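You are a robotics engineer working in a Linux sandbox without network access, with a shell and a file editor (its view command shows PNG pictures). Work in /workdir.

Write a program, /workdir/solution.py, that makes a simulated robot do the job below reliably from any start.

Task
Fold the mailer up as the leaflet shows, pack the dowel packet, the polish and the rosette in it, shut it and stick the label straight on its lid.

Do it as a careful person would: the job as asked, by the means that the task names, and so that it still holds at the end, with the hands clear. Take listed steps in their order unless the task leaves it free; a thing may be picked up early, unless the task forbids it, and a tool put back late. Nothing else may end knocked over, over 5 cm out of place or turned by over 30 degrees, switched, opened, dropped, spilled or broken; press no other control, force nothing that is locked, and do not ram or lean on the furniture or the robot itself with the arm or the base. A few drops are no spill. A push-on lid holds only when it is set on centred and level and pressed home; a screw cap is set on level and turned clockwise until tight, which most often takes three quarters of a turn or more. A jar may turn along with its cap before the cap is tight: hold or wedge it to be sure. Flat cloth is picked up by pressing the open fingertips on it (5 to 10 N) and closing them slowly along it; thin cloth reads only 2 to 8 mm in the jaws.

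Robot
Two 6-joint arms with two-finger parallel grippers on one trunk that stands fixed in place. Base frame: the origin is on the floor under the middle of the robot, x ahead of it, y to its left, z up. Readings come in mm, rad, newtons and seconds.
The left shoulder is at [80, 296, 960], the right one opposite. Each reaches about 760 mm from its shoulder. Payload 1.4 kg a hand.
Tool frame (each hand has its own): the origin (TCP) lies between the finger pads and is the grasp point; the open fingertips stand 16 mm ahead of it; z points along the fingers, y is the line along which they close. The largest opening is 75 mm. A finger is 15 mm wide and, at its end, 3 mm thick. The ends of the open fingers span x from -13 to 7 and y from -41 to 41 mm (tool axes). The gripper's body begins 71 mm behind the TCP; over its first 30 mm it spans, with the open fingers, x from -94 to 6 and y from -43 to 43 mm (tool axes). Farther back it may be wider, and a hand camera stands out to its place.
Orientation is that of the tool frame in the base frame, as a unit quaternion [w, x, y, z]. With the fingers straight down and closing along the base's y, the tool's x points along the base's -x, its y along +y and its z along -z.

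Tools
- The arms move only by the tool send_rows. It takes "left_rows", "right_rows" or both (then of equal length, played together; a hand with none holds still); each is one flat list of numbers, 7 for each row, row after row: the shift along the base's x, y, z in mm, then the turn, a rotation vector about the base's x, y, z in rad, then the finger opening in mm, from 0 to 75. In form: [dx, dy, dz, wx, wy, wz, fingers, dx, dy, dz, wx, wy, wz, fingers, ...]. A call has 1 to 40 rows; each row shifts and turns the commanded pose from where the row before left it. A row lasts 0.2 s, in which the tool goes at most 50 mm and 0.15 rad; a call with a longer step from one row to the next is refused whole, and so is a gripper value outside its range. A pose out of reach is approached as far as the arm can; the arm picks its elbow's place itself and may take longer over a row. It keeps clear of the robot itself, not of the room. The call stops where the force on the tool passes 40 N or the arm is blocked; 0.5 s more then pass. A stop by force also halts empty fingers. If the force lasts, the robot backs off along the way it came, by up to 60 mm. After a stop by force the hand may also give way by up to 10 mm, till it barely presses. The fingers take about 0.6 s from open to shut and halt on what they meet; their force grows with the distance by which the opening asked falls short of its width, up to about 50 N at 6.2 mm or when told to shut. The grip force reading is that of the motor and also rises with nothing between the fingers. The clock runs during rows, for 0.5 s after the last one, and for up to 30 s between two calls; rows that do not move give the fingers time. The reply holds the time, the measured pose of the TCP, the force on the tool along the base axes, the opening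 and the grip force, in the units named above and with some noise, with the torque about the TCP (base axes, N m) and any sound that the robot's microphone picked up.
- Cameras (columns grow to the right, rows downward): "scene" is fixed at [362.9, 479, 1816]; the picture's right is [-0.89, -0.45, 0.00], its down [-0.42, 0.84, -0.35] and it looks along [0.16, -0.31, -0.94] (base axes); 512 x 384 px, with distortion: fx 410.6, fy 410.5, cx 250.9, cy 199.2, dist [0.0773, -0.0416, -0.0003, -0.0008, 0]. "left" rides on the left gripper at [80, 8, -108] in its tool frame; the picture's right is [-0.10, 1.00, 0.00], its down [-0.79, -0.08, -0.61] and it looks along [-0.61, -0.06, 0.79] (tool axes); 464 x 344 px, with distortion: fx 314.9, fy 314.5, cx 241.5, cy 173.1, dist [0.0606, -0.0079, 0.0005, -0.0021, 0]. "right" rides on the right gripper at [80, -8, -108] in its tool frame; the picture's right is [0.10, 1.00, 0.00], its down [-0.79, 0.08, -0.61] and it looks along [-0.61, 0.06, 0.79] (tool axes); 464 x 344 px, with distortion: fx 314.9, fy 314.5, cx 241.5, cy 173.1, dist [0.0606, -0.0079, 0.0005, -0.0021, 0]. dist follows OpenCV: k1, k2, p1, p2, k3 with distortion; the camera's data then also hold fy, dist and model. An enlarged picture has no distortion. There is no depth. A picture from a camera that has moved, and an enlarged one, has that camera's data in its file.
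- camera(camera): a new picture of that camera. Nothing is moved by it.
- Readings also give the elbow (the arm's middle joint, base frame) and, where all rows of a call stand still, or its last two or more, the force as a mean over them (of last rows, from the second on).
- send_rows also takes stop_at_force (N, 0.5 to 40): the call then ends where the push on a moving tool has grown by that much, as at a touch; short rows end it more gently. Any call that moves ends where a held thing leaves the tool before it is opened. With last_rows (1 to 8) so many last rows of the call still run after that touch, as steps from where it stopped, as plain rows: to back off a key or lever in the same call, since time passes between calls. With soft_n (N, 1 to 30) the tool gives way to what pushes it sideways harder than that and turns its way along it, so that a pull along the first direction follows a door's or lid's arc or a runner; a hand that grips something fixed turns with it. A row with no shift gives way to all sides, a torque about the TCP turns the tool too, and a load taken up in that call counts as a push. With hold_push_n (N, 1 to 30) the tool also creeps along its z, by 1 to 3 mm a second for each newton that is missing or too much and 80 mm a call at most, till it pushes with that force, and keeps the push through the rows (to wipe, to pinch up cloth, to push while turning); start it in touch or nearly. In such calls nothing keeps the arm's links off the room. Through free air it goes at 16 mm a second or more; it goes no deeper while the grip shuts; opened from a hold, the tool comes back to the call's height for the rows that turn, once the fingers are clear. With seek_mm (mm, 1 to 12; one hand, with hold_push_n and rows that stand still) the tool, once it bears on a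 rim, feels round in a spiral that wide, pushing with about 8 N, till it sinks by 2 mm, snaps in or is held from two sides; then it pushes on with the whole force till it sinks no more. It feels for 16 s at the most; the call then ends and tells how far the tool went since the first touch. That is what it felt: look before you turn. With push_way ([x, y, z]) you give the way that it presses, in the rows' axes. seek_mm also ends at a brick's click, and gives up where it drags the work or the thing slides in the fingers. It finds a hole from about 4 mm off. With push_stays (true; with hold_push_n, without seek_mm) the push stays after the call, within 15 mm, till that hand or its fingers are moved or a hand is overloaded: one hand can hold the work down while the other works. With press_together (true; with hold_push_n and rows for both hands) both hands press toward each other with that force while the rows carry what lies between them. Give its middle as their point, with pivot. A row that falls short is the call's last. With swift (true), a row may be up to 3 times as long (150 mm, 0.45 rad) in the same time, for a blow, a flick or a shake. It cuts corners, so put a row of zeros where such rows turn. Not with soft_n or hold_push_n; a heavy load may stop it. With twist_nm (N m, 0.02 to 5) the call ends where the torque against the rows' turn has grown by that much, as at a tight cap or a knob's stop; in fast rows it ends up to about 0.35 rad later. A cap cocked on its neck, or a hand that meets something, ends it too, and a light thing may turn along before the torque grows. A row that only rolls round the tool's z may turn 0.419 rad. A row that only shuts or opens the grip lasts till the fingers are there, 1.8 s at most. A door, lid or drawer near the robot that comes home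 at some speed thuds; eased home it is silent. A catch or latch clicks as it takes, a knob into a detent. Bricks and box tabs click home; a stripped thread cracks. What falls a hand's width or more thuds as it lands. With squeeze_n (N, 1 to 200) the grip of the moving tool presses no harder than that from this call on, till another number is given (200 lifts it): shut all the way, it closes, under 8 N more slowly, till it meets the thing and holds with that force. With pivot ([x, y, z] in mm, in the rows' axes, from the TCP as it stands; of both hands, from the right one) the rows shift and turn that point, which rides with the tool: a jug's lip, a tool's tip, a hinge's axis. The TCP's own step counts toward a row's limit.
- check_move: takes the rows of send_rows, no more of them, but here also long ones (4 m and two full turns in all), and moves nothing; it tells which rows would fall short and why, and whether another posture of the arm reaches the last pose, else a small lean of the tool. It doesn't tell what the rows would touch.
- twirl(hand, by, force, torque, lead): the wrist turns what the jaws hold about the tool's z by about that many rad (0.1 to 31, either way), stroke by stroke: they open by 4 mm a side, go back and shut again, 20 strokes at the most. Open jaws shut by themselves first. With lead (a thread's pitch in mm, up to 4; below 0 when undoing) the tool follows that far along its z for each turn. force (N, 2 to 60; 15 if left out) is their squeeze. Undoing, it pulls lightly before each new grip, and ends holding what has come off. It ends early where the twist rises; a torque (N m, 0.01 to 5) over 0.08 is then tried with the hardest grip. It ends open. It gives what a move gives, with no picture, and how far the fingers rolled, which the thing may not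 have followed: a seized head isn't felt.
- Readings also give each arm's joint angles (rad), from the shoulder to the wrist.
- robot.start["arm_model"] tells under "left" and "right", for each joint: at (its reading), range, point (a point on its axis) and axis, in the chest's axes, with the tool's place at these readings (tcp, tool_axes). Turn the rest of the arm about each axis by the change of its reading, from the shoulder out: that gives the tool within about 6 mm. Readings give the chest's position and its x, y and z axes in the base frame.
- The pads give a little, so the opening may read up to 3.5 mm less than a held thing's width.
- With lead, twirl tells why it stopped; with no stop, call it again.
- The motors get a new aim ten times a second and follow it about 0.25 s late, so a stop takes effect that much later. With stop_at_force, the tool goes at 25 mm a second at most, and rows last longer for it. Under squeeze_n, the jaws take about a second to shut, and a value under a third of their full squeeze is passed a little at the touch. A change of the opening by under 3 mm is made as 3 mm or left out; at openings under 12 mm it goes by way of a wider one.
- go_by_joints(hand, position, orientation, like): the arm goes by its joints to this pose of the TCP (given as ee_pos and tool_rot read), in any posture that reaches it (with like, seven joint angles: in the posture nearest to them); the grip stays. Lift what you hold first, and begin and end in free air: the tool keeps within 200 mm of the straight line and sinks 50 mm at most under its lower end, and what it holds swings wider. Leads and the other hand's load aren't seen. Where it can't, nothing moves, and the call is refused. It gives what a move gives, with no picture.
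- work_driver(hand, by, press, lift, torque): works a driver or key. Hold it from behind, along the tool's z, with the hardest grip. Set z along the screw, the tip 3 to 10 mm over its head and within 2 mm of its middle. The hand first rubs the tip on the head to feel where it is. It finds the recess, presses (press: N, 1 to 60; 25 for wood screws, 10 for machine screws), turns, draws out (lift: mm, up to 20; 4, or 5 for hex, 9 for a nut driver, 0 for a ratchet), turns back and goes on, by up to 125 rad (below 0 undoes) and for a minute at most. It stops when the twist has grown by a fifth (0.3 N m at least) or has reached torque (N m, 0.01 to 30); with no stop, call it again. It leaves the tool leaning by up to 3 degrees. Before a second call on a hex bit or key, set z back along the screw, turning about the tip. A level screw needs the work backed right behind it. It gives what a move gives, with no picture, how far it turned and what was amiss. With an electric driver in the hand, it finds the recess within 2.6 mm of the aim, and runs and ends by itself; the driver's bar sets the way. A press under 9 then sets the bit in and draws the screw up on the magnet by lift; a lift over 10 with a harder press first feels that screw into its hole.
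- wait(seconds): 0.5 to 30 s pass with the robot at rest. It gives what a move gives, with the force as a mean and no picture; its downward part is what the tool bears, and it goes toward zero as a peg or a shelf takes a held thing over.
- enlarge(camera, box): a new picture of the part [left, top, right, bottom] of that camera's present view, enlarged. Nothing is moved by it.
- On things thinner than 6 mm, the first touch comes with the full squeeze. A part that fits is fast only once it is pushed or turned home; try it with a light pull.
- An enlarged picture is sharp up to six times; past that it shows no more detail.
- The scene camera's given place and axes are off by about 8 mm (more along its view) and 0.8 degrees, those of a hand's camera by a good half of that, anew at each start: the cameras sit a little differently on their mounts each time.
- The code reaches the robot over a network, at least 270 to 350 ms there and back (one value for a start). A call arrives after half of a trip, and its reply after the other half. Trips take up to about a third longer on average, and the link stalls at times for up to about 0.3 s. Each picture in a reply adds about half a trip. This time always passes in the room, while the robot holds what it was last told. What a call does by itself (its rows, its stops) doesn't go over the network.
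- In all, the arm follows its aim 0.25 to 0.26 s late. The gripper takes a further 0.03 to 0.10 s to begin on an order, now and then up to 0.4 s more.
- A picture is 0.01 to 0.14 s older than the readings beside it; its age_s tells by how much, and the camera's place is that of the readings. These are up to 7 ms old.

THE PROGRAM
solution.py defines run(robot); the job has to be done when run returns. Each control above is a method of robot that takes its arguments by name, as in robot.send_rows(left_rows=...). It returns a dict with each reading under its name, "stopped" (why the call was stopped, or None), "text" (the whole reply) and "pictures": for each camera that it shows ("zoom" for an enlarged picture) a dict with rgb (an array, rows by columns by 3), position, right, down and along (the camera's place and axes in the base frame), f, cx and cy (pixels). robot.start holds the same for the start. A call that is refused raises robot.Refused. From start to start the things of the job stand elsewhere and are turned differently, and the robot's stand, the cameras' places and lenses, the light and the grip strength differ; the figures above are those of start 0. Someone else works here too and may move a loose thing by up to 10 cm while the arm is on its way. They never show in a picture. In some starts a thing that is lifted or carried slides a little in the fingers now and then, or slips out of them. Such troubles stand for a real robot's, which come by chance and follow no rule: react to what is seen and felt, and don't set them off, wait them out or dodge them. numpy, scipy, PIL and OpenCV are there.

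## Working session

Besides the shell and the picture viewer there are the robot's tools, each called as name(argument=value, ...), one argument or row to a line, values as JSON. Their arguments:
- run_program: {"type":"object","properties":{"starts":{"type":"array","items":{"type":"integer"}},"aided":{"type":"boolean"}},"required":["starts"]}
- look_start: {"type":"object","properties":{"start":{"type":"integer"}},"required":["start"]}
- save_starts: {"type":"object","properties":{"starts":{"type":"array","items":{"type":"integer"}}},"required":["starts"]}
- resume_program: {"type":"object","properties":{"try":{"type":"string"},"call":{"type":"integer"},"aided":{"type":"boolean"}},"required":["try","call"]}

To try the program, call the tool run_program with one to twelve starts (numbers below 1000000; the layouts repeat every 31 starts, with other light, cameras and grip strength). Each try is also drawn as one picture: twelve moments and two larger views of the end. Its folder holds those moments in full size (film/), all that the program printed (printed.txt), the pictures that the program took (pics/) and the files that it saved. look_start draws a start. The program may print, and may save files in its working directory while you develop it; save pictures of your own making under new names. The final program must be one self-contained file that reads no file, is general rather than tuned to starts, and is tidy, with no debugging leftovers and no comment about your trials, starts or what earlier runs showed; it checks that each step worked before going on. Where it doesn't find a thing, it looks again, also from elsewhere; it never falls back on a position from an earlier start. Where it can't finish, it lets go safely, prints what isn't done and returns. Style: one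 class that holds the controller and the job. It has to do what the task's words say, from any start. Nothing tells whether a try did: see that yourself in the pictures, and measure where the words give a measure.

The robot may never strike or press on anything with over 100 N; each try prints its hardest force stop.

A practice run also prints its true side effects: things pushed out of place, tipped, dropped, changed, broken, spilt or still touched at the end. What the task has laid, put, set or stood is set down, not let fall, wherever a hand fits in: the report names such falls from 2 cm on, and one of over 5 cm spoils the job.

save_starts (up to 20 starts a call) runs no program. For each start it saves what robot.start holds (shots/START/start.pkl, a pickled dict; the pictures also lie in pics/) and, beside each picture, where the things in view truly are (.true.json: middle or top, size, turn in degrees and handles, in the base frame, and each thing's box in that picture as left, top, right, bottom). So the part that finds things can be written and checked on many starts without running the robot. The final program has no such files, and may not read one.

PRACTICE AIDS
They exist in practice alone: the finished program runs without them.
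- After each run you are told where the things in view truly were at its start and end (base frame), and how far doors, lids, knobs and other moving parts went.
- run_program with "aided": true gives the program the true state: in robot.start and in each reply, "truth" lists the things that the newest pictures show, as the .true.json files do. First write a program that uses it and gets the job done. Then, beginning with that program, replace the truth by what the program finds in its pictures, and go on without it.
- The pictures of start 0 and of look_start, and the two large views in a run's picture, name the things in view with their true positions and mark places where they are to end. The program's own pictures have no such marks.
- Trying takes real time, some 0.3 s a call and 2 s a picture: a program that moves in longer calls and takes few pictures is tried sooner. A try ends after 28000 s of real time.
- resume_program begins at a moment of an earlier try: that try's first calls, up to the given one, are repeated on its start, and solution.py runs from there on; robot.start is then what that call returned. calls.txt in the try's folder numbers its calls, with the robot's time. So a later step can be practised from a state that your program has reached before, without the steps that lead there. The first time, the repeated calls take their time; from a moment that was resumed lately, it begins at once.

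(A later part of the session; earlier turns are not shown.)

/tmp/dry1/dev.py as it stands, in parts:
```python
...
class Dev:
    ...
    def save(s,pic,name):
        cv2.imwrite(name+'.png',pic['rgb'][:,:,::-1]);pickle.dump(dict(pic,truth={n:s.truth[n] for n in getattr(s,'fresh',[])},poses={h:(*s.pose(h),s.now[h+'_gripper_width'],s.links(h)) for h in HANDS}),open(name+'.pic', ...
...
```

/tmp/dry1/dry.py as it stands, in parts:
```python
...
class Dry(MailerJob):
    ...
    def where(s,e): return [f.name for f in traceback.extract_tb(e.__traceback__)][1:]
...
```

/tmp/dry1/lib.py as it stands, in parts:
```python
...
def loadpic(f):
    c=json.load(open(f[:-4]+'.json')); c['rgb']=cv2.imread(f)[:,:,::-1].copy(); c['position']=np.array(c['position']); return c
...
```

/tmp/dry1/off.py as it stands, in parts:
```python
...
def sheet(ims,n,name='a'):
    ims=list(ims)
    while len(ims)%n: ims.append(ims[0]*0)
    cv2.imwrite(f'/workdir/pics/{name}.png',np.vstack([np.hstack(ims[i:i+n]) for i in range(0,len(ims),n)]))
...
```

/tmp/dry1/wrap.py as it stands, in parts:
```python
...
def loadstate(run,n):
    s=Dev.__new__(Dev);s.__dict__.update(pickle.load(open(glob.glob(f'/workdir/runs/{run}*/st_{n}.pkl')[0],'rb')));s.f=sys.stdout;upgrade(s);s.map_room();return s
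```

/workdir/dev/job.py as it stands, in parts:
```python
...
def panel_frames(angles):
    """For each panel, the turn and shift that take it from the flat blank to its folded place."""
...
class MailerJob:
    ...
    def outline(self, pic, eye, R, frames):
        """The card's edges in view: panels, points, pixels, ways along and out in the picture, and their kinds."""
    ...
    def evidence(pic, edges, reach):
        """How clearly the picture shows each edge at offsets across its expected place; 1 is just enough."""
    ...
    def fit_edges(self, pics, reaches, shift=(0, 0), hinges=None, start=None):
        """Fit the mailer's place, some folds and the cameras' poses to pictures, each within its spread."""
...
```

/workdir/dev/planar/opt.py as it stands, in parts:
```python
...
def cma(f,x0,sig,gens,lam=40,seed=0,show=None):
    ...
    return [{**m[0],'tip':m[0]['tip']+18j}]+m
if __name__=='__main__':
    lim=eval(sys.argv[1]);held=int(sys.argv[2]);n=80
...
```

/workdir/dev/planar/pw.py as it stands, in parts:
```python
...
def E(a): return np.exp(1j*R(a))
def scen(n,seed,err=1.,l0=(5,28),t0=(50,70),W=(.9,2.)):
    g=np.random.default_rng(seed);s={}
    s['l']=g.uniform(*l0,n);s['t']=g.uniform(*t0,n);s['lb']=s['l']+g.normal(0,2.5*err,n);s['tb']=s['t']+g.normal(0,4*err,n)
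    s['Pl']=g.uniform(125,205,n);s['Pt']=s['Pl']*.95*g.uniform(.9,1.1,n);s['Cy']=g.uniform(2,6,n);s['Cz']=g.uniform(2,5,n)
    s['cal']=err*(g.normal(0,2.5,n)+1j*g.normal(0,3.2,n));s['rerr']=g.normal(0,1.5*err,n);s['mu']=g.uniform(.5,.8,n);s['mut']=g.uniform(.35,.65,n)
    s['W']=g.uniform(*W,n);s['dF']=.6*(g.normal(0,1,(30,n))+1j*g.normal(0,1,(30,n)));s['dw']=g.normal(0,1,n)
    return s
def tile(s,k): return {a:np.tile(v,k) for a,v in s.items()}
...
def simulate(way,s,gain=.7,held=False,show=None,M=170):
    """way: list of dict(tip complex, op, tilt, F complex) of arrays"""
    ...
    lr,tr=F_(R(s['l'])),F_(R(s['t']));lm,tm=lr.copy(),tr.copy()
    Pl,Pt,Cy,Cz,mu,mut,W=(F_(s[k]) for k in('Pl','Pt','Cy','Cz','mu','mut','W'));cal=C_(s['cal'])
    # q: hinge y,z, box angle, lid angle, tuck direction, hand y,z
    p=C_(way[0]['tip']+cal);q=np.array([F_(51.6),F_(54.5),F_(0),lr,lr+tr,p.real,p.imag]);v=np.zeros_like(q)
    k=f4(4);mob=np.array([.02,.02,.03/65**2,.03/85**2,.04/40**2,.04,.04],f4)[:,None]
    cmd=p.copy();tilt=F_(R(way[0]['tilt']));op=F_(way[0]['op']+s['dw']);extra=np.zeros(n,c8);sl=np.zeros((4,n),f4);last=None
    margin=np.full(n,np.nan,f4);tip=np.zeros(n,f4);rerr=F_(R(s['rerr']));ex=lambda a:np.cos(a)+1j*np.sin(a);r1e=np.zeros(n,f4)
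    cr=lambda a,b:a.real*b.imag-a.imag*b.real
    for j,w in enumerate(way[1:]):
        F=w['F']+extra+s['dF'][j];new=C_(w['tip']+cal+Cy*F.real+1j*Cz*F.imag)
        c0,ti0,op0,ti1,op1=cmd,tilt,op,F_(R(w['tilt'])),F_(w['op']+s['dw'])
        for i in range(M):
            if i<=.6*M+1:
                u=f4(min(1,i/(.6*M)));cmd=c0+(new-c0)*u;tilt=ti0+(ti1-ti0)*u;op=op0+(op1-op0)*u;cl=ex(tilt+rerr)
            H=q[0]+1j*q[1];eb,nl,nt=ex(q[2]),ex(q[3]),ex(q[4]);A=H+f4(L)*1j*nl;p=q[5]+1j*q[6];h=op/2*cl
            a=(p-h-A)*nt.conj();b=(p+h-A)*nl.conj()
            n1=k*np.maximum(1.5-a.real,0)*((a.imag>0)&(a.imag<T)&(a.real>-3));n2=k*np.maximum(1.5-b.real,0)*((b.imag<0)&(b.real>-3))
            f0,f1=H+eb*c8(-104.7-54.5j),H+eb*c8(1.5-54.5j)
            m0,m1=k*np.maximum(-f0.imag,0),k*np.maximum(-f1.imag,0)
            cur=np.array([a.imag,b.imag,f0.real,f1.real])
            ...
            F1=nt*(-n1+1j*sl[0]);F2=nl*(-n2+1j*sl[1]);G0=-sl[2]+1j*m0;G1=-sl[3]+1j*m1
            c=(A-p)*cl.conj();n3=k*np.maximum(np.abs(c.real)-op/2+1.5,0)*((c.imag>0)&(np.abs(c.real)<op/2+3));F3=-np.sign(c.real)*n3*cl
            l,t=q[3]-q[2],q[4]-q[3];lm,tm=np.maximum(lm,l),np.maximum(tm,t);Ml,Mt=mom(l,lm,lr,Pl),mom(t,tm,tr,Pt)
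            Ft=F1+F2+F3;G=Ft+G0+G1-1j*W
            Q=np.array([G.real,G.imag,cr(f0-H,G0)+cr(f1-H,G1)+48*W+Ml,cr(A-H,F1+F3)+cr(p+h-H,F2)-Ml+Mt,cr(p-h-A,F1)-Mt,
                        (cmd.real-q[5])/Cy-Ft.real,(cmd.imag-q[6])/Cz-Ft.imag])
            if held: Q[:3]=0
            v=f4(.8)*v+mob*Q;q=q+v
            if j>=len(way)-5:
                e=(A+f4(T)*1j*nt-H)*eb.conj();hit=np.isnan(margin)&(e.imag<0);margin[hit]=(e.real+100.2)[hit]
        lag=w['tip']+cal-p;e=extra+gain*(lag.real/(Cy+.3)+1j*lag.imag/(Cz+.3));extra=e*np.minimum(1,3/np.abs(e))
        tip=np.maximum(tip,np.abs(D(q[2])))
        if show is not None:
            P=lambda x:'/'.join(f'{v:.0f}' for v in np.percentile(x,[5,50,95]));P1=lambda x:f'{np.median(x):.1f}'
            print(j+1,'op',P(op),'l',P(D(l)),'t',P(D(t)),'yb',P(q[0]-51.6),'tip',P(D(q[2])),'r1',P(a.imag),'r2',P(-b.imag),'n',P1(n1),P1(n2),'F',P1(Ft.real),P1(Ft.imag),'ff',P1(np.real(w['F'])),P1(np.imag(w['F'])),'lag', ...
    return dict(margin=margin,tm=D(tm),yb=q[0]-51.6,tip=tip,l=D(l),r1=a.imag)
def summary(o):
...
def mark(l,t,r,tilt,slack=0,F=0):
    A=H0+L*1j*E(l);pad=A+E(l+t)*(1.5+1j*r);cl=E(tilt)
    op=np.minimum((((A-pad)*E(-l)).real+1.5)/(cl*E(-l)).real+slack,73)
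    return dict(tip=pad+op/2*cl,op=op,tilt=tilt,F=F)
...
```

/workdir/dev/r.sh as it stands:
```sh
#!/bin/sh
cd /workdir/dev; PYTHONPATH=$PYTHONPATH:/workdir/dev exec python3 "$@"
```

View /workdir/pics/a.png

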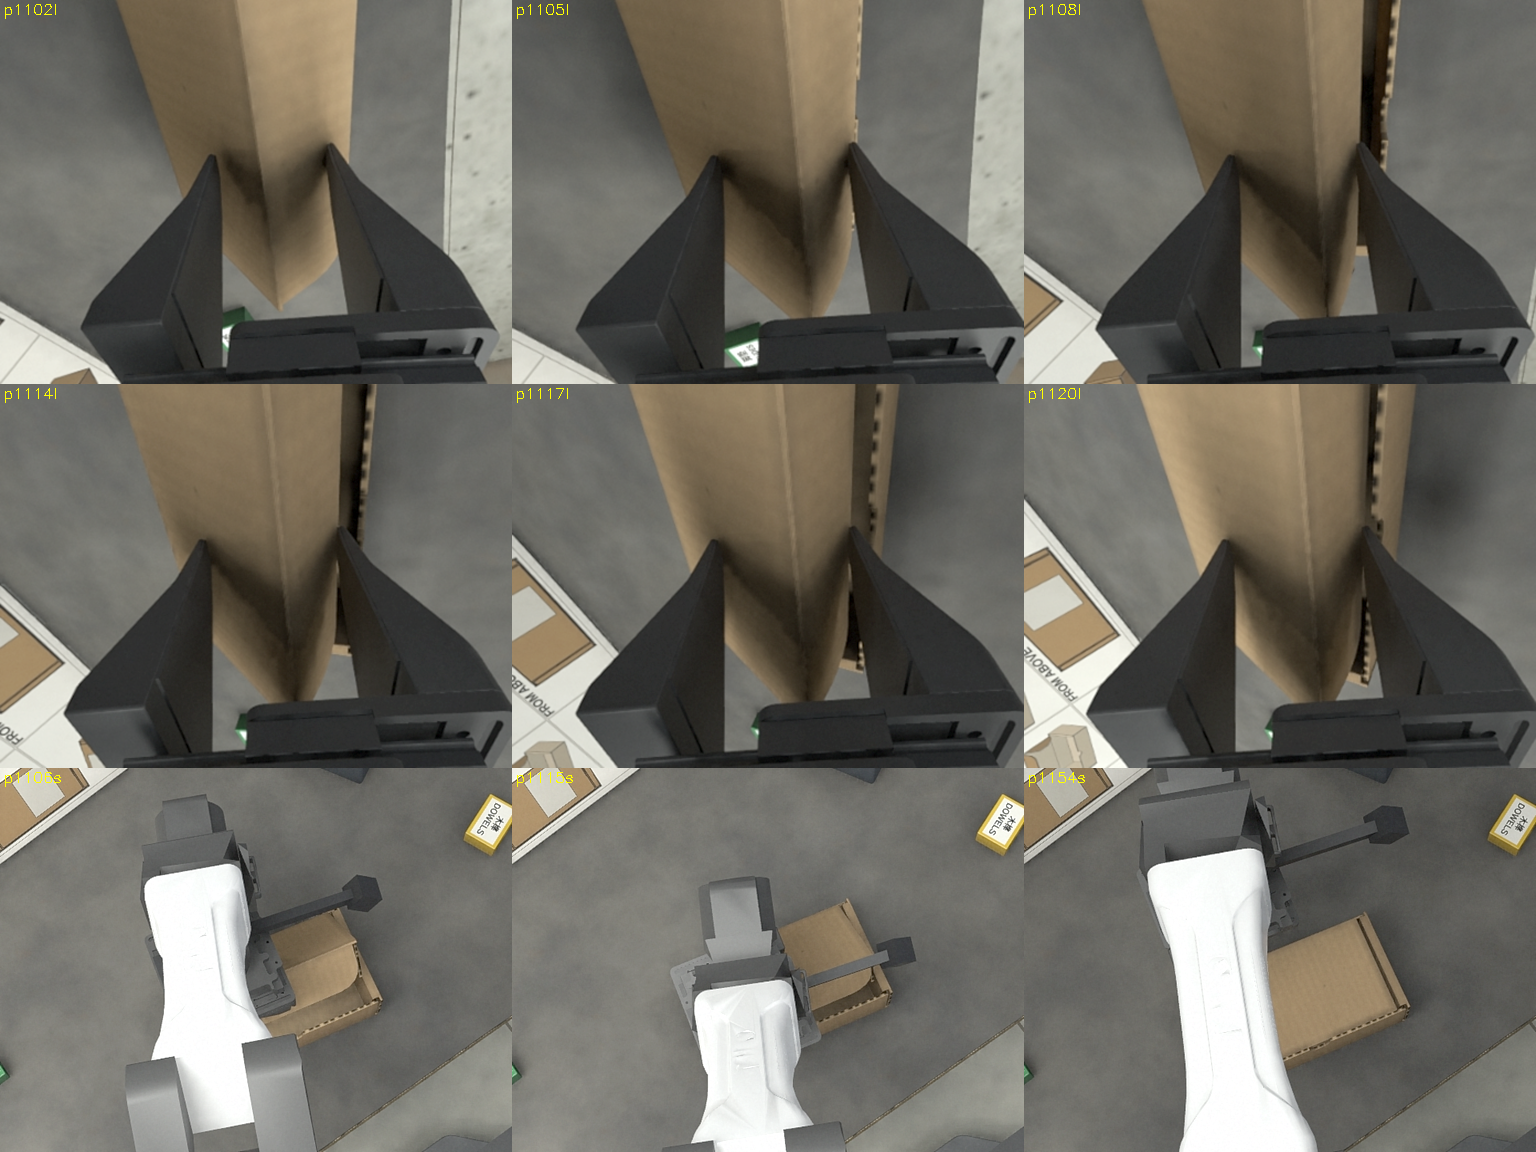

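```bash
cd /workdir/dev; sed -n 1,80p off.py; cat > /tmp/x.py <<'EOF'
from exp3 import *
b=loadstate('083',1087)
D='/workdir/runs/084_start20/'
T={1102:(31,88,36,86),1105:(36,106,44,104),1108:(45,116,52,110),1111:(45,113,52,110),1114:(51,112,60,110),1117:(58,112,66,110),1120:(65,109,72,109),1129:(65,111,78,100)}
for n,(l,t,pl,pt) in T.items():
    pic=loadpic(D+f'p{n}l.png')
    out=[]
    for dl,dt in((0,0),(-8,0),(0,-10),(-8,10),(-14,-10)):
        t0=time.process_time()
        fit=b.fit_edges([pic],(24,16,10,6,3,2),(6,1.5),{'lid':8,'tuck':10},dict(place=b.place,angles={**b.angles,'lid':pl+dl,'tuck':pt+dt}))
        out.append(f"{fit['angles']['lid']-l:5.1f} {fit['angles']['tuck']-t:5.1f} h{fit['hit'].sum():3.0f}/{len(fit['hit'])} dx{fit['place'][0]-b.place[0]:4.0f}|")
    print(n,l,t,*out,{k:round(v,1) for k,v in fit['spread'].items()},round(time.process_time()-t0,2))
EOF
./r.sh /tmp/x.py
```

```text
from wrap import *
class Fake:
    class Refused(Exception): pass
    def __init__(s,i): s.start=pickle.load(open(f'/workdir/shots/{i}/start.pkl','rb'))
    def camera(s,camera): return dict(pictures={camera:dict(s.start['pictures'][camera])})
    def enlarge(s,camera,box):
        p=dict(s.start['pictures'][camera]);p['rgb']=p['rgb'];return dict(pictures={'zoom':p})
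def fake(i):
    b=MailerJob(Fake(i));T=json.load(open(glob.glob(f'/workdir/shots/{i}/pics/*scene*.true.json')[0]))
    return b,{t['name']:t for t in (T if isinstance(T,list) else T['things'])}
def sheet(ims,n,name='a'):
    ims=list(ims)
    while len(ims)%n: ims.append(ims[0]*0)
    cv2.imwrite(f'/workdir/pics/{name}.png',np.vstack([np.hstack(ims[i:i+n]) for i in range(0,len(ims),n)]))
LAY=pickle.load(open('/workdir/dev/layouts.pkl','rb'))
def world(i):
    b,T=fake(i);L=LAY[i];b.place=L['place'].copy();b.edge=L['edge'];b.end=L['end'];c=L['clutter'];b.clutter=c[(c[:,0]>b.edge+360)|((c[:,1]>380)&(c[:,2]<770)&(c[:,0]>b.edge+120))]
    b.note=lambda *a:print('   ',*map(fmt,a))
    if 'label' in T: b.note_label((vec(*T['label']['centre']),T['label']['yaw']-90))
    else: b.note_label((vec(T['label feeder']['centre'][0]-43,T['label feeder']['centre'][1],815),180))
    b.things={n:dict(middle=vec(*T[n]['centre']),yaw=T[n]['yaw'],points=block(T[n]['centre'],THINGS[n],T[n]['yaw'])) for n in THINGS if n in T}
    b.map_room();return b
def diag(b,w,place,room=None,top=3):
    M,o=box_frame(place)
    for hand in SIDES:
        q,sl=b.solve(hand,o+w['tip']@M.T,M@w['R']);balls=b.balls(hand,q,w['opening'])
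        G=np.stack([b.gaps(balls[:,i],c,place,touch=TOUCH) for i,c in enumerate(w['cards'])],1)
        sp=np.minimum(G.min((1,2)),80*sl.min(1)-2.6)
        for i in np.argsort(-sp)[:top]:
            s_,k=np.unravel_index(G[i].argmin(),G[i].shape);lo,hi=b.chain[hand]['range'].T;j=sl[i].argmin()
            print(hand,i,w.get('settings',[0]*999)[i],'gap',G[i].min().round(1),'stop',s_,'ball',k,HAND[k].tolist() if k<len(HAND) else ARM[k-len(HAND)],'at',((balls[i,s_,k]-o)@M).round(),'slack',sl[i].min().round(2),'stop',j,'joint',np.minimum(q[i,j]-lo,hi-q[i,j]).argmin())
        if w['holds']: print('  holds for',OTHER[hand],len(b.rate(OTHER[hand],w['holds'],place)[0]),'of',len(w['holds']['tip']))
def diag2(b,work,place,top=4):
    holds=work['holds'];M,origin=box_frame(place)
    for hand in SIDES:
        k,spare,balls=b.rate(hand,work,place)
        if not len(k): continue
        j,free,others=b.rate(OTHER[hand],holds,place)
        if not len(j): continue
        for i in np.argsort(-(np.minimum(spare,15)-work['cost'][k]))[:top]:
            path,radii=balls[i].reshape(-1,3),np.tile(RADII,len(balls[i]))
            D=(cdist(others[:,0].reshape(-1,3),path)-radii).reshape(len(j),len(RADII),-1)-RADII[None,:,None]
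            ap=D.min((1,2));n=ap.argmax();a,c=np.unravel_index(D[n].argmin(),D[n].shape)
            press=needed_press(holds['tip'][j,0],work['tip'][k[i]],work['force'][k[i]])
            print(hand,work['settings'][k[i]],'apart',ap[n].round(1),'holder ball',a,'worker stop,ball',divmod(c,len(RADII)),'press',press[n].round(1),press.min().round(1),holds['tip'][j[n],0].round(),holds['R'][j[n],0][:,2].round(2))
1102 31 88   2.2   1.6 h 99/133 dx -11|  -5.6  -3.2 h 15/99 dx   0|   8.3  -6.4 h 60/134 dx  -4|  -6.8   0.3 h 16/96 dx  -2|  -6.4  -9.5 h 16/94 dx  -0| {'lid': np.float64(3.0), 'tuck': np.float64(6.1)} 0.02
1105 36 106   2.7  -0.2 h 83/135 dx  -9|  -5.0  -6.2 h 48/116 dx  -9|   2.8  -0.5 h 85/134 dx  -9|  -4.2   3.5 h 26/126 dx  -7|  -3.5 -16.0 h 26/85 dx  -2| {'lid': np.float64(3.0), 'tuck': np.float64(4.7)} 0.02
1108 45 116   3.0   0.3 h 80/127 dx  -2|   2.2   1.5 h 80/126 dx  -4|   2.5 -13.4 h 78/129 dx  -4|   2.2   1.6 h 80/125 dx  -4|  -6.1  -9.6 h 46/92 dx  -0| {'lid': np.float64(0.7), 'tuck': np.float64(0.6)} 0.02
1111 45 113   5.4  -2.4 h 65/125 dx  -0|   1.4   1.9 h 69/123 dx  -4|   2.2 -10.6 h 75/125 dx  -3|   1.8   2.5 h 76/121 dx  -4|  -6.5  -9.1 h 45/91 dx  -0| {'lid': np.float64(0.7), 'tuck': np.float64(0.6)} 0.02
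1114 51 112   3.0   0.6 h102/158 dx  -1|   2.9   0.7 h102/159 dx  -1|   2.9 -13.3 h 94/145 dx  -1|   2.9   0.7 h101/158 dx  -1|  -2.7  -7.0 h 48/113 dx   0| {'lid': np.float64(0.6), 'tuck': np.float64(0.5)} 0.02
1117 58 112   3.5  -1.4 h105/135 dx   2|   2.5   0.4 h 94/135 dx  -1|   4.0 -13.0 h104/132 dx   3|   2.4   0.7 h 89/132 dx  -1|  -5.5 -10.1 h 44/94 dx   1| {'lid': np.float64(0.6), 'tuck': np.float64(0.6)} 0.03
1120 65 109   2.3  -1.9 h 85/134 dx   1|   2.3   1.0 h 94/135 dx   1|   2.9 -10.6 h 84/119 dx   3|   2.2   1.2 h 92/135 dx   1|  -8.9 -15.7 h 50/82 dx   3| {'lid': np.float64(0.6), 'tuck': np.float64(0.9)} 0.02
1129 65 111  13.2 -11.7 h 51/103 dx  -1|   3.6  -4.8 h 85/129 dx  -2|  12.7 -22.5 h 51/120 dx  -1|   2.9  -0.6 h 76/115 dx  -3|   3.4 -20.0 h 73/118 dx  -2| {'lid': np.float64(1.0), 'tuck': np.float64(9.7)} 0.03
```

```bash
cd /workdir/dev; cat >> off.py <<'EOF'
def overlay(b,pic,fit,i=0,k=2):
    im=cv2.resize(pic['rgb'][:,:,::-1],None,fx=k,fy=k,interpolation=cv2.INTER_CUBIC).copy();eye,R=fit['cameras'][i]
    e=b.outline(pic,eye,R,panel_frames(fit['angles']));o,c=b.evidence(pic,e,2)
    for uv,kind,h in zip(e['uv'],e['kind'],c.max(1)):
        cv2.circle(im,tuple(int(v) for v in (uv+.5)*k),2,[(0,255,0),(255,255,0),(255,0,255)][kind] if h>1 else (0,0,255),-1)
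    return im
EOF
cat > /tmp/x.py <<'EOF'
from exp3 import *
from off import *
b=loadstate('083',1087)
D='/workdir/runs/084_start20/'
T={1108:(45,116,52,110),1117:(58,112,66,110)};ims=[]
for n,(l,t,pl,pt) in T.items():
    pic=loadpic(D+f'p{n}l.png')
    for dl,dt in((-8,0),(0,-10)):
        fit=b.fit_edges([pic],(24,16,10,6,3,2),(6,1.5),{'lid':8,'tuck':10},dict(place=b.place,angles={**b.angles,'lid':pl+dl,'tuck':pt+dt}))
        ims.append(overlay(b,pic,fit)[:600,150:850])
sheet(ims,2)
EOF
./r.sh /tmp/x.py
```

```text
(no output)
```

View /workdir/pics/a.png

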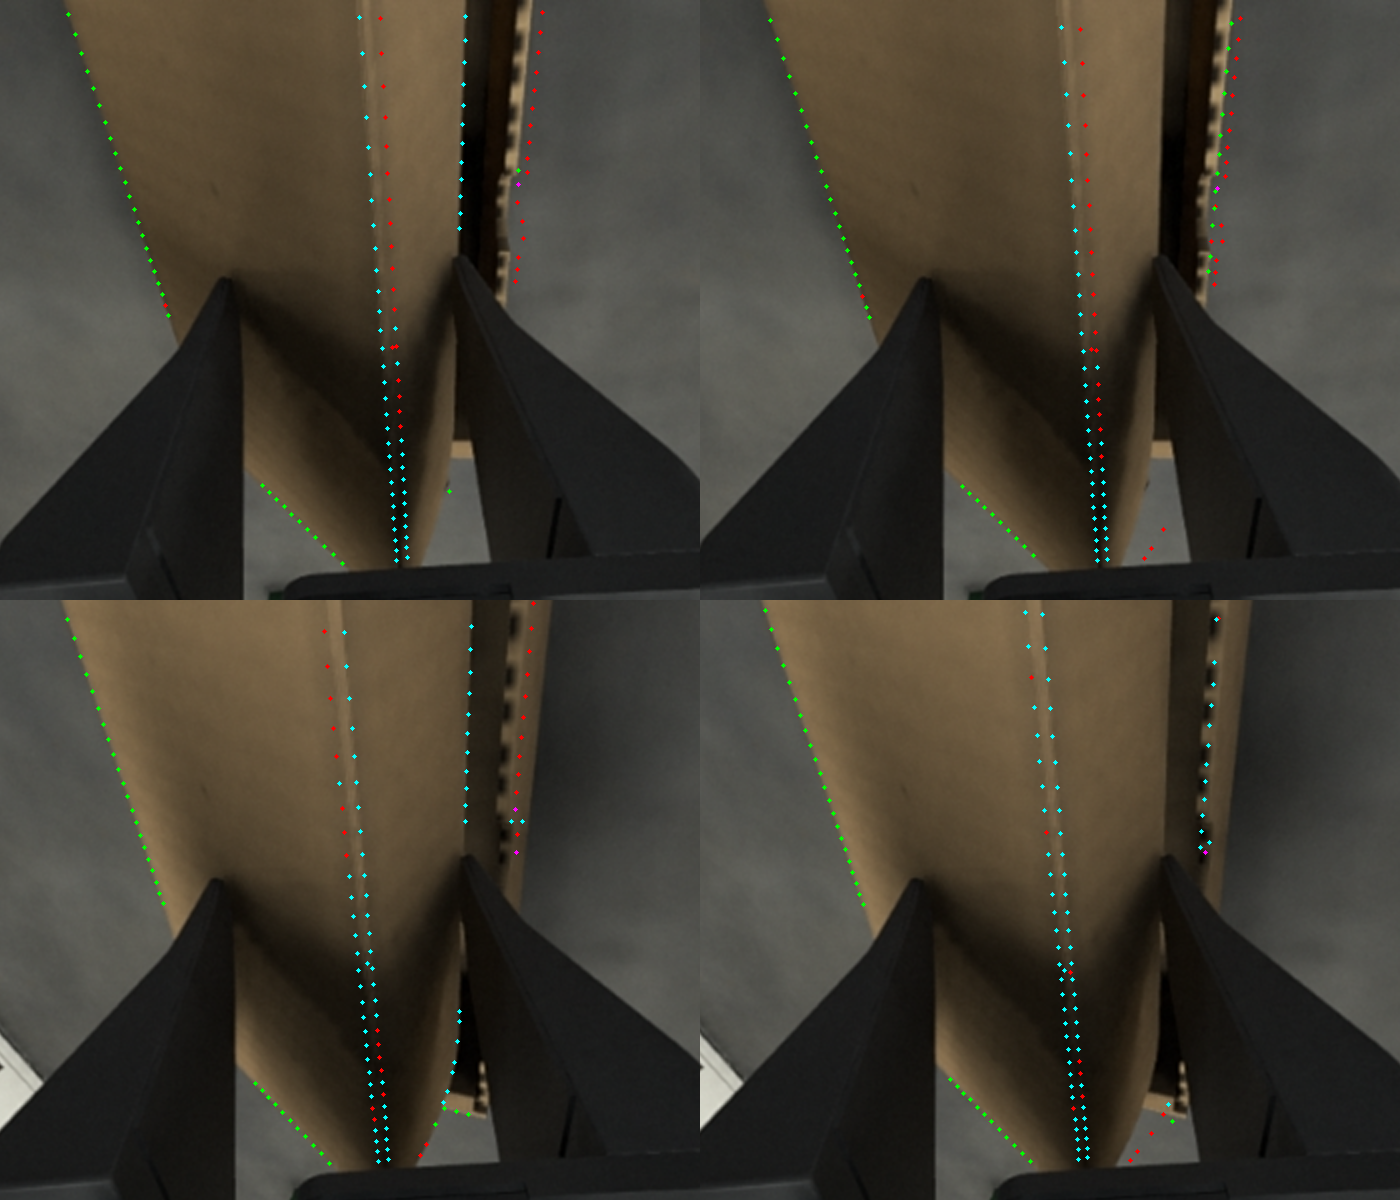

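```bash
cd /workdir/dev; cat > /tmp/x.py <<'EOF'
from exp3 import *
from off import *
b=loadstate('084',1155)
b0=loadstate('083',1087);b.place=b0.place;b.angles=b0.angles
D='/workdir/runs/084_start20/'
T={1099:(25,66,38,60),1102:(31,88,36,86),1105:(36,106,44,104),1108:(45,116,52,110),1111:(45,113,52,110),1114:(51,112,60,110),1117:(58,112,66,110),1120:(65,109,72,109),1129:(65,111,78,100)}
def pads(pic,fit):
    tip,Rh,w,q=pic['poses']['left'];eye,R=fit['cameras'][0]
    P=eye+((tip+np.outer((1,-1),Rh[:,1])*w/2-pic['at'])@pic['R'])@R.T
    P=P[np.argsort(P[:,1])];A,t=panel_frames(fit['angles'])['lid'];L=(P-t)@A-vec(0,204,1.5)
    return np.degrees(np.arctan2(L[0,2],L[0,1])+1.5/np.hypot(*L[0,1:])),np.hypot(*L[0,1:]),L[1]
for n,(l,t,pl,pt) in T.items():
    pic=loadpic(D+f'p{n}l.png')
    out=[]
    for dl,dt in((0,0),(-7,0),(0,-10),(-14,0)):
        fit=b.fit_edges([pic],(24,16,10,6,3,2),(6,1.5),{'lid':8,'tuck':10,'back wall':1.5},dict(place=b.place,angles={**b.angles,'lid':pl+dl,'tuck':pt+dt}))
        a,r,L=pads(pic,fit)
        out.append(f"{fit['angles']['lid']-l:5.1f} {fit['angles']['tuck']-t:5.1f} pad{a-t:5.1f} r{r:3.0f} b{L[1]:4.0f} {L[2]:4.1f} h{fit['hit'].sum():3.0f}|")
    print(n,l,t,*out)
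EOF
./r.sh /tmp/x.py
```

```text
1099 25 66  10.4  -7.3 pad-16.5 r 32 b   1 -4.0 h 24|   9.0  -6.3 pad-14.1 r 33 b   1 -3.4 h 23|  11.3 -11.4 pad-19.0 r 33 b   2 -4.3 h 24|   4.9  -5.8 pad -4.5 r 39 b   2  4.4 h  7|
1102 31 88   1.7   1.6 pad  0.9 r 34 b -26 -3.9 h 98|  -5.5  -4.3 pad  2.5 r 61 b -22 20.4 h 15|   1.7   1.4 pad  0.2 r 33 b -26 -4.1 h 99|  -7.5  -3.9 pad  4.8 r 63 b -23 21.2 h 17|
1105 36 106   2.2   0.1 pad -0.3 r 39 b -47 -2.6 h 82|  -3.7  -2.6 pad  1.0 r 48 b -46  2.3 h 47|   1.5  -0.3 pad -0.9 r 38 b -46 -2.8 h 90|  -4.7 -12.3 pad -2.8 r 57 b -44 11.1 h 26|
1108 45 116   0.9  -0.2 pad -2.1 r 38 b -48 -3.7 h 93|   0.6  -0.1 pad -1.9 r 38 b -48 -3.6 h 92|   2.2 -13.0 pad  1.2 r 42 b -51 -1.8 h 74|  -6.2  -9.3 pad -2.5 r 58 b -49  9.5 h 47|
1111 45 113   0.2   1.0 pad -0.4 r 41 b -50 -3.0 h 89|   0.0   0.9 pad -0.6 r 41 b -49 -3.1 h 89|   2.0 -10.6 pad  1.5 r 43 b -51 -2.0 h 73|  -6.4  -8.7 pad -0.8 r 60 b -50  9.3 h 46|
1114 51 112   1.9   1.3 pad -0.3 r 44 b -49 -2.5 h104|   1.9   1.3 pad -0.2 r 44 b -49 -2.5 h103|   2.1 -12.5 pad  0.0 r 44 b -49 -2.4 h 92|  -3.4  -4.0 pad  0.9 r 56 b -49  5.1 h 53|
1117 58 112   1.0  -0.8 pad -3.2 r 42 b -46 -3.2 h107|   0.8  -0.7 pad -3.0 r 42 b -46 -3.1 h106|   2.5 -10.8 pad -1.1 r 44 b -48 -2.3 h 90|  -4.8  -9.1 pad -1.3 r 59 b -47  7.8 h 42|
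1120 65 109   1.2  -3.0 pad -2.2 r 41 b -46 -2.9 h100|   1.6   1.3 pad  0.4 r 43 b -48 -1.7 h 89|   1.6 -10.6 pad -2.8 r 40 b -46 -3.3 h 93|  -8.5 -11.4 pad  1.0 r 63 b -47 10.5 h 52|
1129 65 111  15.4 -11.4 pad  9.0 r  9 b -48 -16.0 h 65|   3.3  -4.8 pad  2.5 r 35 b -50 -1.7 h 84|  14.6 -22.8 pad  7.8 r 12 b -48 -14.3 h 61|   1.1  -7.9 pad -2.5 r 32 b -46 -3.2 h 89|
```

```bash
cd /workdir/dev/planar; python3 - <<'EOF'
s=open('pw.py').read()
s=s.replace("""    for j,w in enumerate(way[1:]):
""","""    mem={}
    for j,w in enumerate(way[1:]):
        if callable(w): w=w(mem,D(l)+s['nl'][j],D(t)+s['nt'][j])
""").replace("if j>=len(way)-5:","if j>=4:").replace("s['W']=g.uniform(*W,n);","s['W']=g.uniform(*W,n);s['nl']=g.normal(1,1,n)+g.normal(0,.8,(30,n));s['nt']=g.normal(0,1.3,n)+g.normal(0,1.2,(30,n));")
s=s.replace("return dict(margin=margin,","return dict(t=D(t),margin=margin,")
open('pw.py','w').write(s)
EOF
cat > opt4.py <<'EOF'
from opt import *
# l (offset from its base), t, r, tilt, slack, push
X0=np.array([(0,0,35,-12,8,0),(-6,12,38,-14,5,1.4),(2,-5,37,-9,1,1.8),(-4,86,34,-5,-1,2),(3,98,33,-3,0,2.1),(0,0,0,0,0,2.2)],float)
def way(x,s,lims):
    x=x.reshape(6,6,-1);m=[];lim=lims[np.arange(len(s['l']))%len(lims)].T
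    seat=np.maximum(40,s['lb']+10)
    for i,(l,t,r,tilt,slack,F) in enumerate(x[:5]):
        if i<3: l,t=l*(i>0)+s['lb']+(seat-s['lb'])*(0,.4,.85)[i],t*(i>0)+s['tb']
        else: l=l+seat
        tilt=tilt+(seat-40)*.8*(i>2)
        m.append(mark(l,t,r,np.clip(tilt,*lim),slack,-1j*F*(i>0)))
    l5,w5,tilt5=l,m[-1],tilt
    pad=(w5['tip']+w5['op']/2*E(w5['tilt'])-H0)*E(-l5)
    def held(share,prev):
        goal=l5+(70-l5)*share;last=l5+(70-l5)*prev
        def f(mem,l,t):
            mem['low']=mem.get('low',0)+.8*np.clip(last-l,-8,8)
            sq=np.where(t<106,np.clip((110-t)/2.2,3,6),0);mem['sq']=mem.get('sq',0)+sq
            tilt=np.clip(tilt5+goal-l5+x[5,3]+mem['sq']*.5,*lim);op=w5['op']-mem['sq']
            return dict(tip=H0+pad*E(goal+mem['low'])-op/2*E(tilt),op=op,tilt=tilt,F=x[5,4]*.2-1j*x[5,5])
        return f
    sh=(0,0,.33,.33,.6,.6,1,1)
    return [{**m[0],'tip':m[0]['tip']+18j}]+m+[held(b,a) for a,b in zip(sh,sh[1:])]
def cost(o):
    mg=np.nan_to_num(o['margin'],nan=-12)
    return np.clip((2-mg)/3,0,1)+np.clip((3-mg)/60,0,1)+np.clip((o['tm']-115)/10,0,2)+np.clip((o['tip']-3)/10,0,1)+np.abs(o['yb'])/150+np.clip((66-o['l'])/6,0,1)+np.clip((o['r1']-39)/12,0,1)+np.clip((22-o['r1'])/12,0,1)
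def summary(o):
    ok=(o['margin']>.5)&(o['l']>64)
    return f"in {ok.mean():.2f} never {np.isnan(o['margin']).mean():.2f} out {(o['margin']<=.5).mean():.2f} tmax {np.percentile(o['tm'],[5,50,90,97]).round()} >118 {(o['tm']>118).mean():.2f} tipped {(o['tip']>6).mean():.2f} yb {np.percentile(o['yb'],[5,95]).round()} r1 {np.percentile(o['r1'],[5,50,95]).round()}"
def sc(n,seed,**k): return scen(n,seed,**{'l0':(4,28),'t0':(46,64),**k})
def report(x,LIMS):
    np.set_printoptions(suppress=True,linewidth=150);print(x.reshape(6,6).round(1))
    s=sc(600,999);o=simulate(way(x[:,None],s,LIMS),s,show=1);print(summary(o))
    for lim in np.array([(-20,35),(-10,30),(-3,30),(0,25),(-10,15)]): print(lim,summary(simulate(way(x[:,None],s,lim[None]),s,M=300)))
    for k in (dict(l0=(4,12)),dict(l0=(34,44),t0=(56,68)),dict(err=1.6),dict(W=(.7,.9)),dict(t0=(40,50)),dict(t0=(58,70))):
        s=sc(600,5,**k);print(k,summary(simulate(way(x[:,None],s,LIMS),s,M=300)))
if __name__=='__main__':
    LIMS=np.array([(-12,30),(-7,30),(-3,30)],float)
    if len(sys.argv)<2: report(X0.ravel(),LIMS);exit()
    n=90;sig=np.tile([2.5,4,2.5,4,2.5,.35],6)
    def f(X,it):
        s=sc(n,it);r=sc(n,it,l0=(34,46),t0=(56,68))
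        for k in s: s[k][...,:n//6]=r[k][...,:n//6]
        s=tile(s,len(X));o=simulate(way(np.repeat(X,n,0).T,s,LIMS),s);x=X.reshape(-1,6,6)
        reg=(((np.diff(x[:,:5,2:],2,axis=1)/sig[2:6])**2).mean((1,2))*.008+(((X-X0.ravel())/sig)**2).mean(1)*.004+(np.maximum(x[:,:,2]-39,0)**2).sum(1)*.01)
        return cost(o).reshape(len(X),n).mean(1)+reg
    x=cma(f,X0.ravel(),sig*.8,int(sys.argv[2]),seed=int(sys.argv[1]));np.save(f'x4_{sys.argv[1]}.npy',x);report(x,LIMS)
EOF
cd ..; PYTHONPATH=$PYTHONPATH:/workdir/dev/planar ./r.sh planar/opt4.py
```

```text
[[  0.    0.   35.  -12.    8.    0. ]
 [ -6.   12.   38.  -14.    5.    1.4]
 [  2.   -5.   37.   -9.    1.    1.8]
 [ -4.   86.   34.   -5.   -1.    2. ]
 [  3.   98.   33.   -3.    0.    2.1]
 [  0.    0.    0.    0.    0.    2.2]]
1 op 35/40/46 l 6/16/27 t 48/56/67 yb 0/0/0 tip -0/-0/-0 r1 27/35/44 r2 -18/-7/6 n 0.0 0.0 F 0.0 0.0 ff 0.0 0.0 lag -4/0/5 -4/-1/3
2 op 40/45/51 l 12/21/30 t 53/64/78 yb -0/0/0 tip -0/-0/0 r1 29/36/43 r2 -6/5/18 n 0.9 0.0 F 0.2 -0.9 ff 0.0 -1.4 lag -4/0/4 -1/2/5
3 op 34/42/49 l 21/35/40 t 51/59/70 yb -4/-0/0 tip -0/0/1 r1 32/36/58 r2 -2/8/20 n 0.3 1.3 F -0.7 -1.3 ff 0.0 -1.8 lag -9/-4/2 -4/1/5
4 op 43/45/47 l 15/38/42 t 55/72/82 yb -3/0/1 tip -0/-0/0 r1 31/35/44 r2 14/19/28 n 1.7 1.3 F 0.8 -2.7 ff 0.0 -2.0 lag -0/5/9 -7/-4/1
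5 op 48/50/51 l 14/43/49 t 54/81/94 yb -2/0/3 tip -1/-0/-0 r1 30/34/39 r2 25/30/43 n 2.6 2.2 F 1.8 -3.7 ff 0.0 -2.1 lag 1/5/11 -8/-4/1
6 op 42/44/45 l 13/43/49 t 54/91/105 yb -1/1/9 tip -1/-1/-0 r1 28/32/36 r2 25/30/45 n 3.9 3.3 F 2.4 -4.4 ff 0.0 -2.2 lag -1/4/11 -7/-4/1
7 op 36/38/41 l 13/50/54 t 54/104/111 yb -1/2/15 tip -1/-1/-0 r1 26/31/34 r2 23/30/56 n 4.6 5.4 F 2.7 -4.7 ff 0.0 -2.2 lag -2/3/9 -8/-3/1
8 op 31/35/40 l 13/51/57 t 54/107/112 yb -0/2/19 tip -1/-1/-0 r1 22/29/33 r2 23/30/61 n 5.0 6.0 F 2.7 -4.8 ff 0.0 -2.2 lag -2/3/8 -7/-2/2
9 op 25/34/40 l 13/59/63 t 54/109/114 yb -0/4/19 tip -1/-1/-0 r1 19/29/33 r2 23/30/75 n 5.0 6.5 F 2.7 -4.3 ff 0.0 -2.2 lag -3/3/8 -6/-1/3
10 op 20/33/40 l 13/59/64 t 54/109/114 yb 0/7/21 tip -1/-0/-0 r1 10/28/32 r2 23/30/83 n 5.1 6.2 F 2.5 -3.8 ff 0.0 -2.2 lag -4/2/7 -4/0/4
11 op 14/33/39 l 13/69/73 t 53/108/113 yb 0/9/22 tip -1/-0/-0 r1 -5/27/32 r2 21/29/100 n 5.1 6.6 F 2.3 -3.3 ff 0.0 -2.2 lag -4/0/6 -3/1/5
12 op 8/32/38 l 13/69/74 t 53/108/113 yb 0/11/23 tip -1/-0/0 r1 -11/26/32 r2 21/29/108 n 5.2 6.3 F 1.9 -2.9 ff 0.0 -2.2 lag -4/-1/4 -2/1/5
in 0.85 never 0.10 out 0.04 tmax [ 64. 112. 115. 116.] >118 0.01 tipped 0.01 yb [ 0. 23.] r1 [-11.  26.  32.]
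[-20  35] in 0.87 never 0.06 out 0.07 tmax [ 94. 112. 115. 117.] >118 0.01 tipped 0.01 yb [ 4. 28.] r1 [17. 27. 31.]
[-10  30] in 0.85 never 0.07 out 0.06 tmax [ 83. 112. 115. 116.] >118 0.01 tipped 0.01 yb [ 3. 27.] r1 [11. 26. 31.]
[-3 30] in 0.79 never 0.15 out 0.06 tmax [ 63. 112. 115. 116.] >118 0.00 tipped 0.01 yb [ 0. 35.] r1 [-16.  26.  31.]
[ 0 25] in 0.70 never 0.21 out 0.07 tmax [ 62. 111. 115. 117.] >118 0.01 tipped 0.01 yb [-0. 41.] r1 [-15.  20.  27.]
[-10  15] in 0.69 never 0.07 out 0.22 tmax [ 83. 111. 115. 116.] >118 0.01 tipped 0.02 yb [ 1. 27.] r1 [ 5. 19. 24.]
{'l0': (4, 12)} in 0.81 never 0.13 out 0.04 tmax [ 63. 112. 114. 116.] >118 0.00 tipped 0.01 yb [-0. 25.] r1 [-20.  26.  32.]
{'l0': (34, 44), 't0': (56, 68)} in 0.75 never 0.10 out 0.14 tmax [ 82. 111. 114. 115.] >118 0.00 tipped 0.02 yb [ 6. 47.] r1 [ 7. 27. 32.]
{'err': 1.6} in 0.74 never 0.20 out 0.05 tmax [ 55. 111. 115. 116.] >118 0.00 tipped 0.03 yb [ 0. 35.] r1 [-16.  25.  32.]
{'W': (0.7, 0.9)} in 0.79 never 0.13 out 0.05 tmax [ 72. 112. 115. 116.] >118 0.00 tipped 0.04 yb [ 2. 50.] r1 [ 8. 26. 31.]
{'t0': (40, 50)} in 0.55 never 0.41 out 0.03 tmax [ 60. 110. 114. 116.] >118 0.01 tipped 0.01 yb [ 0. 62.] r1 [-27.  23.  30.]
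{'t0': (58, 70)} in 0.94 never 0.01 out 0.04 tmax [108. 112. 114. 116.] >118 0.01 tipped 0.00 yb [ 2. 19.] r1 [23. 28. 32.]
```

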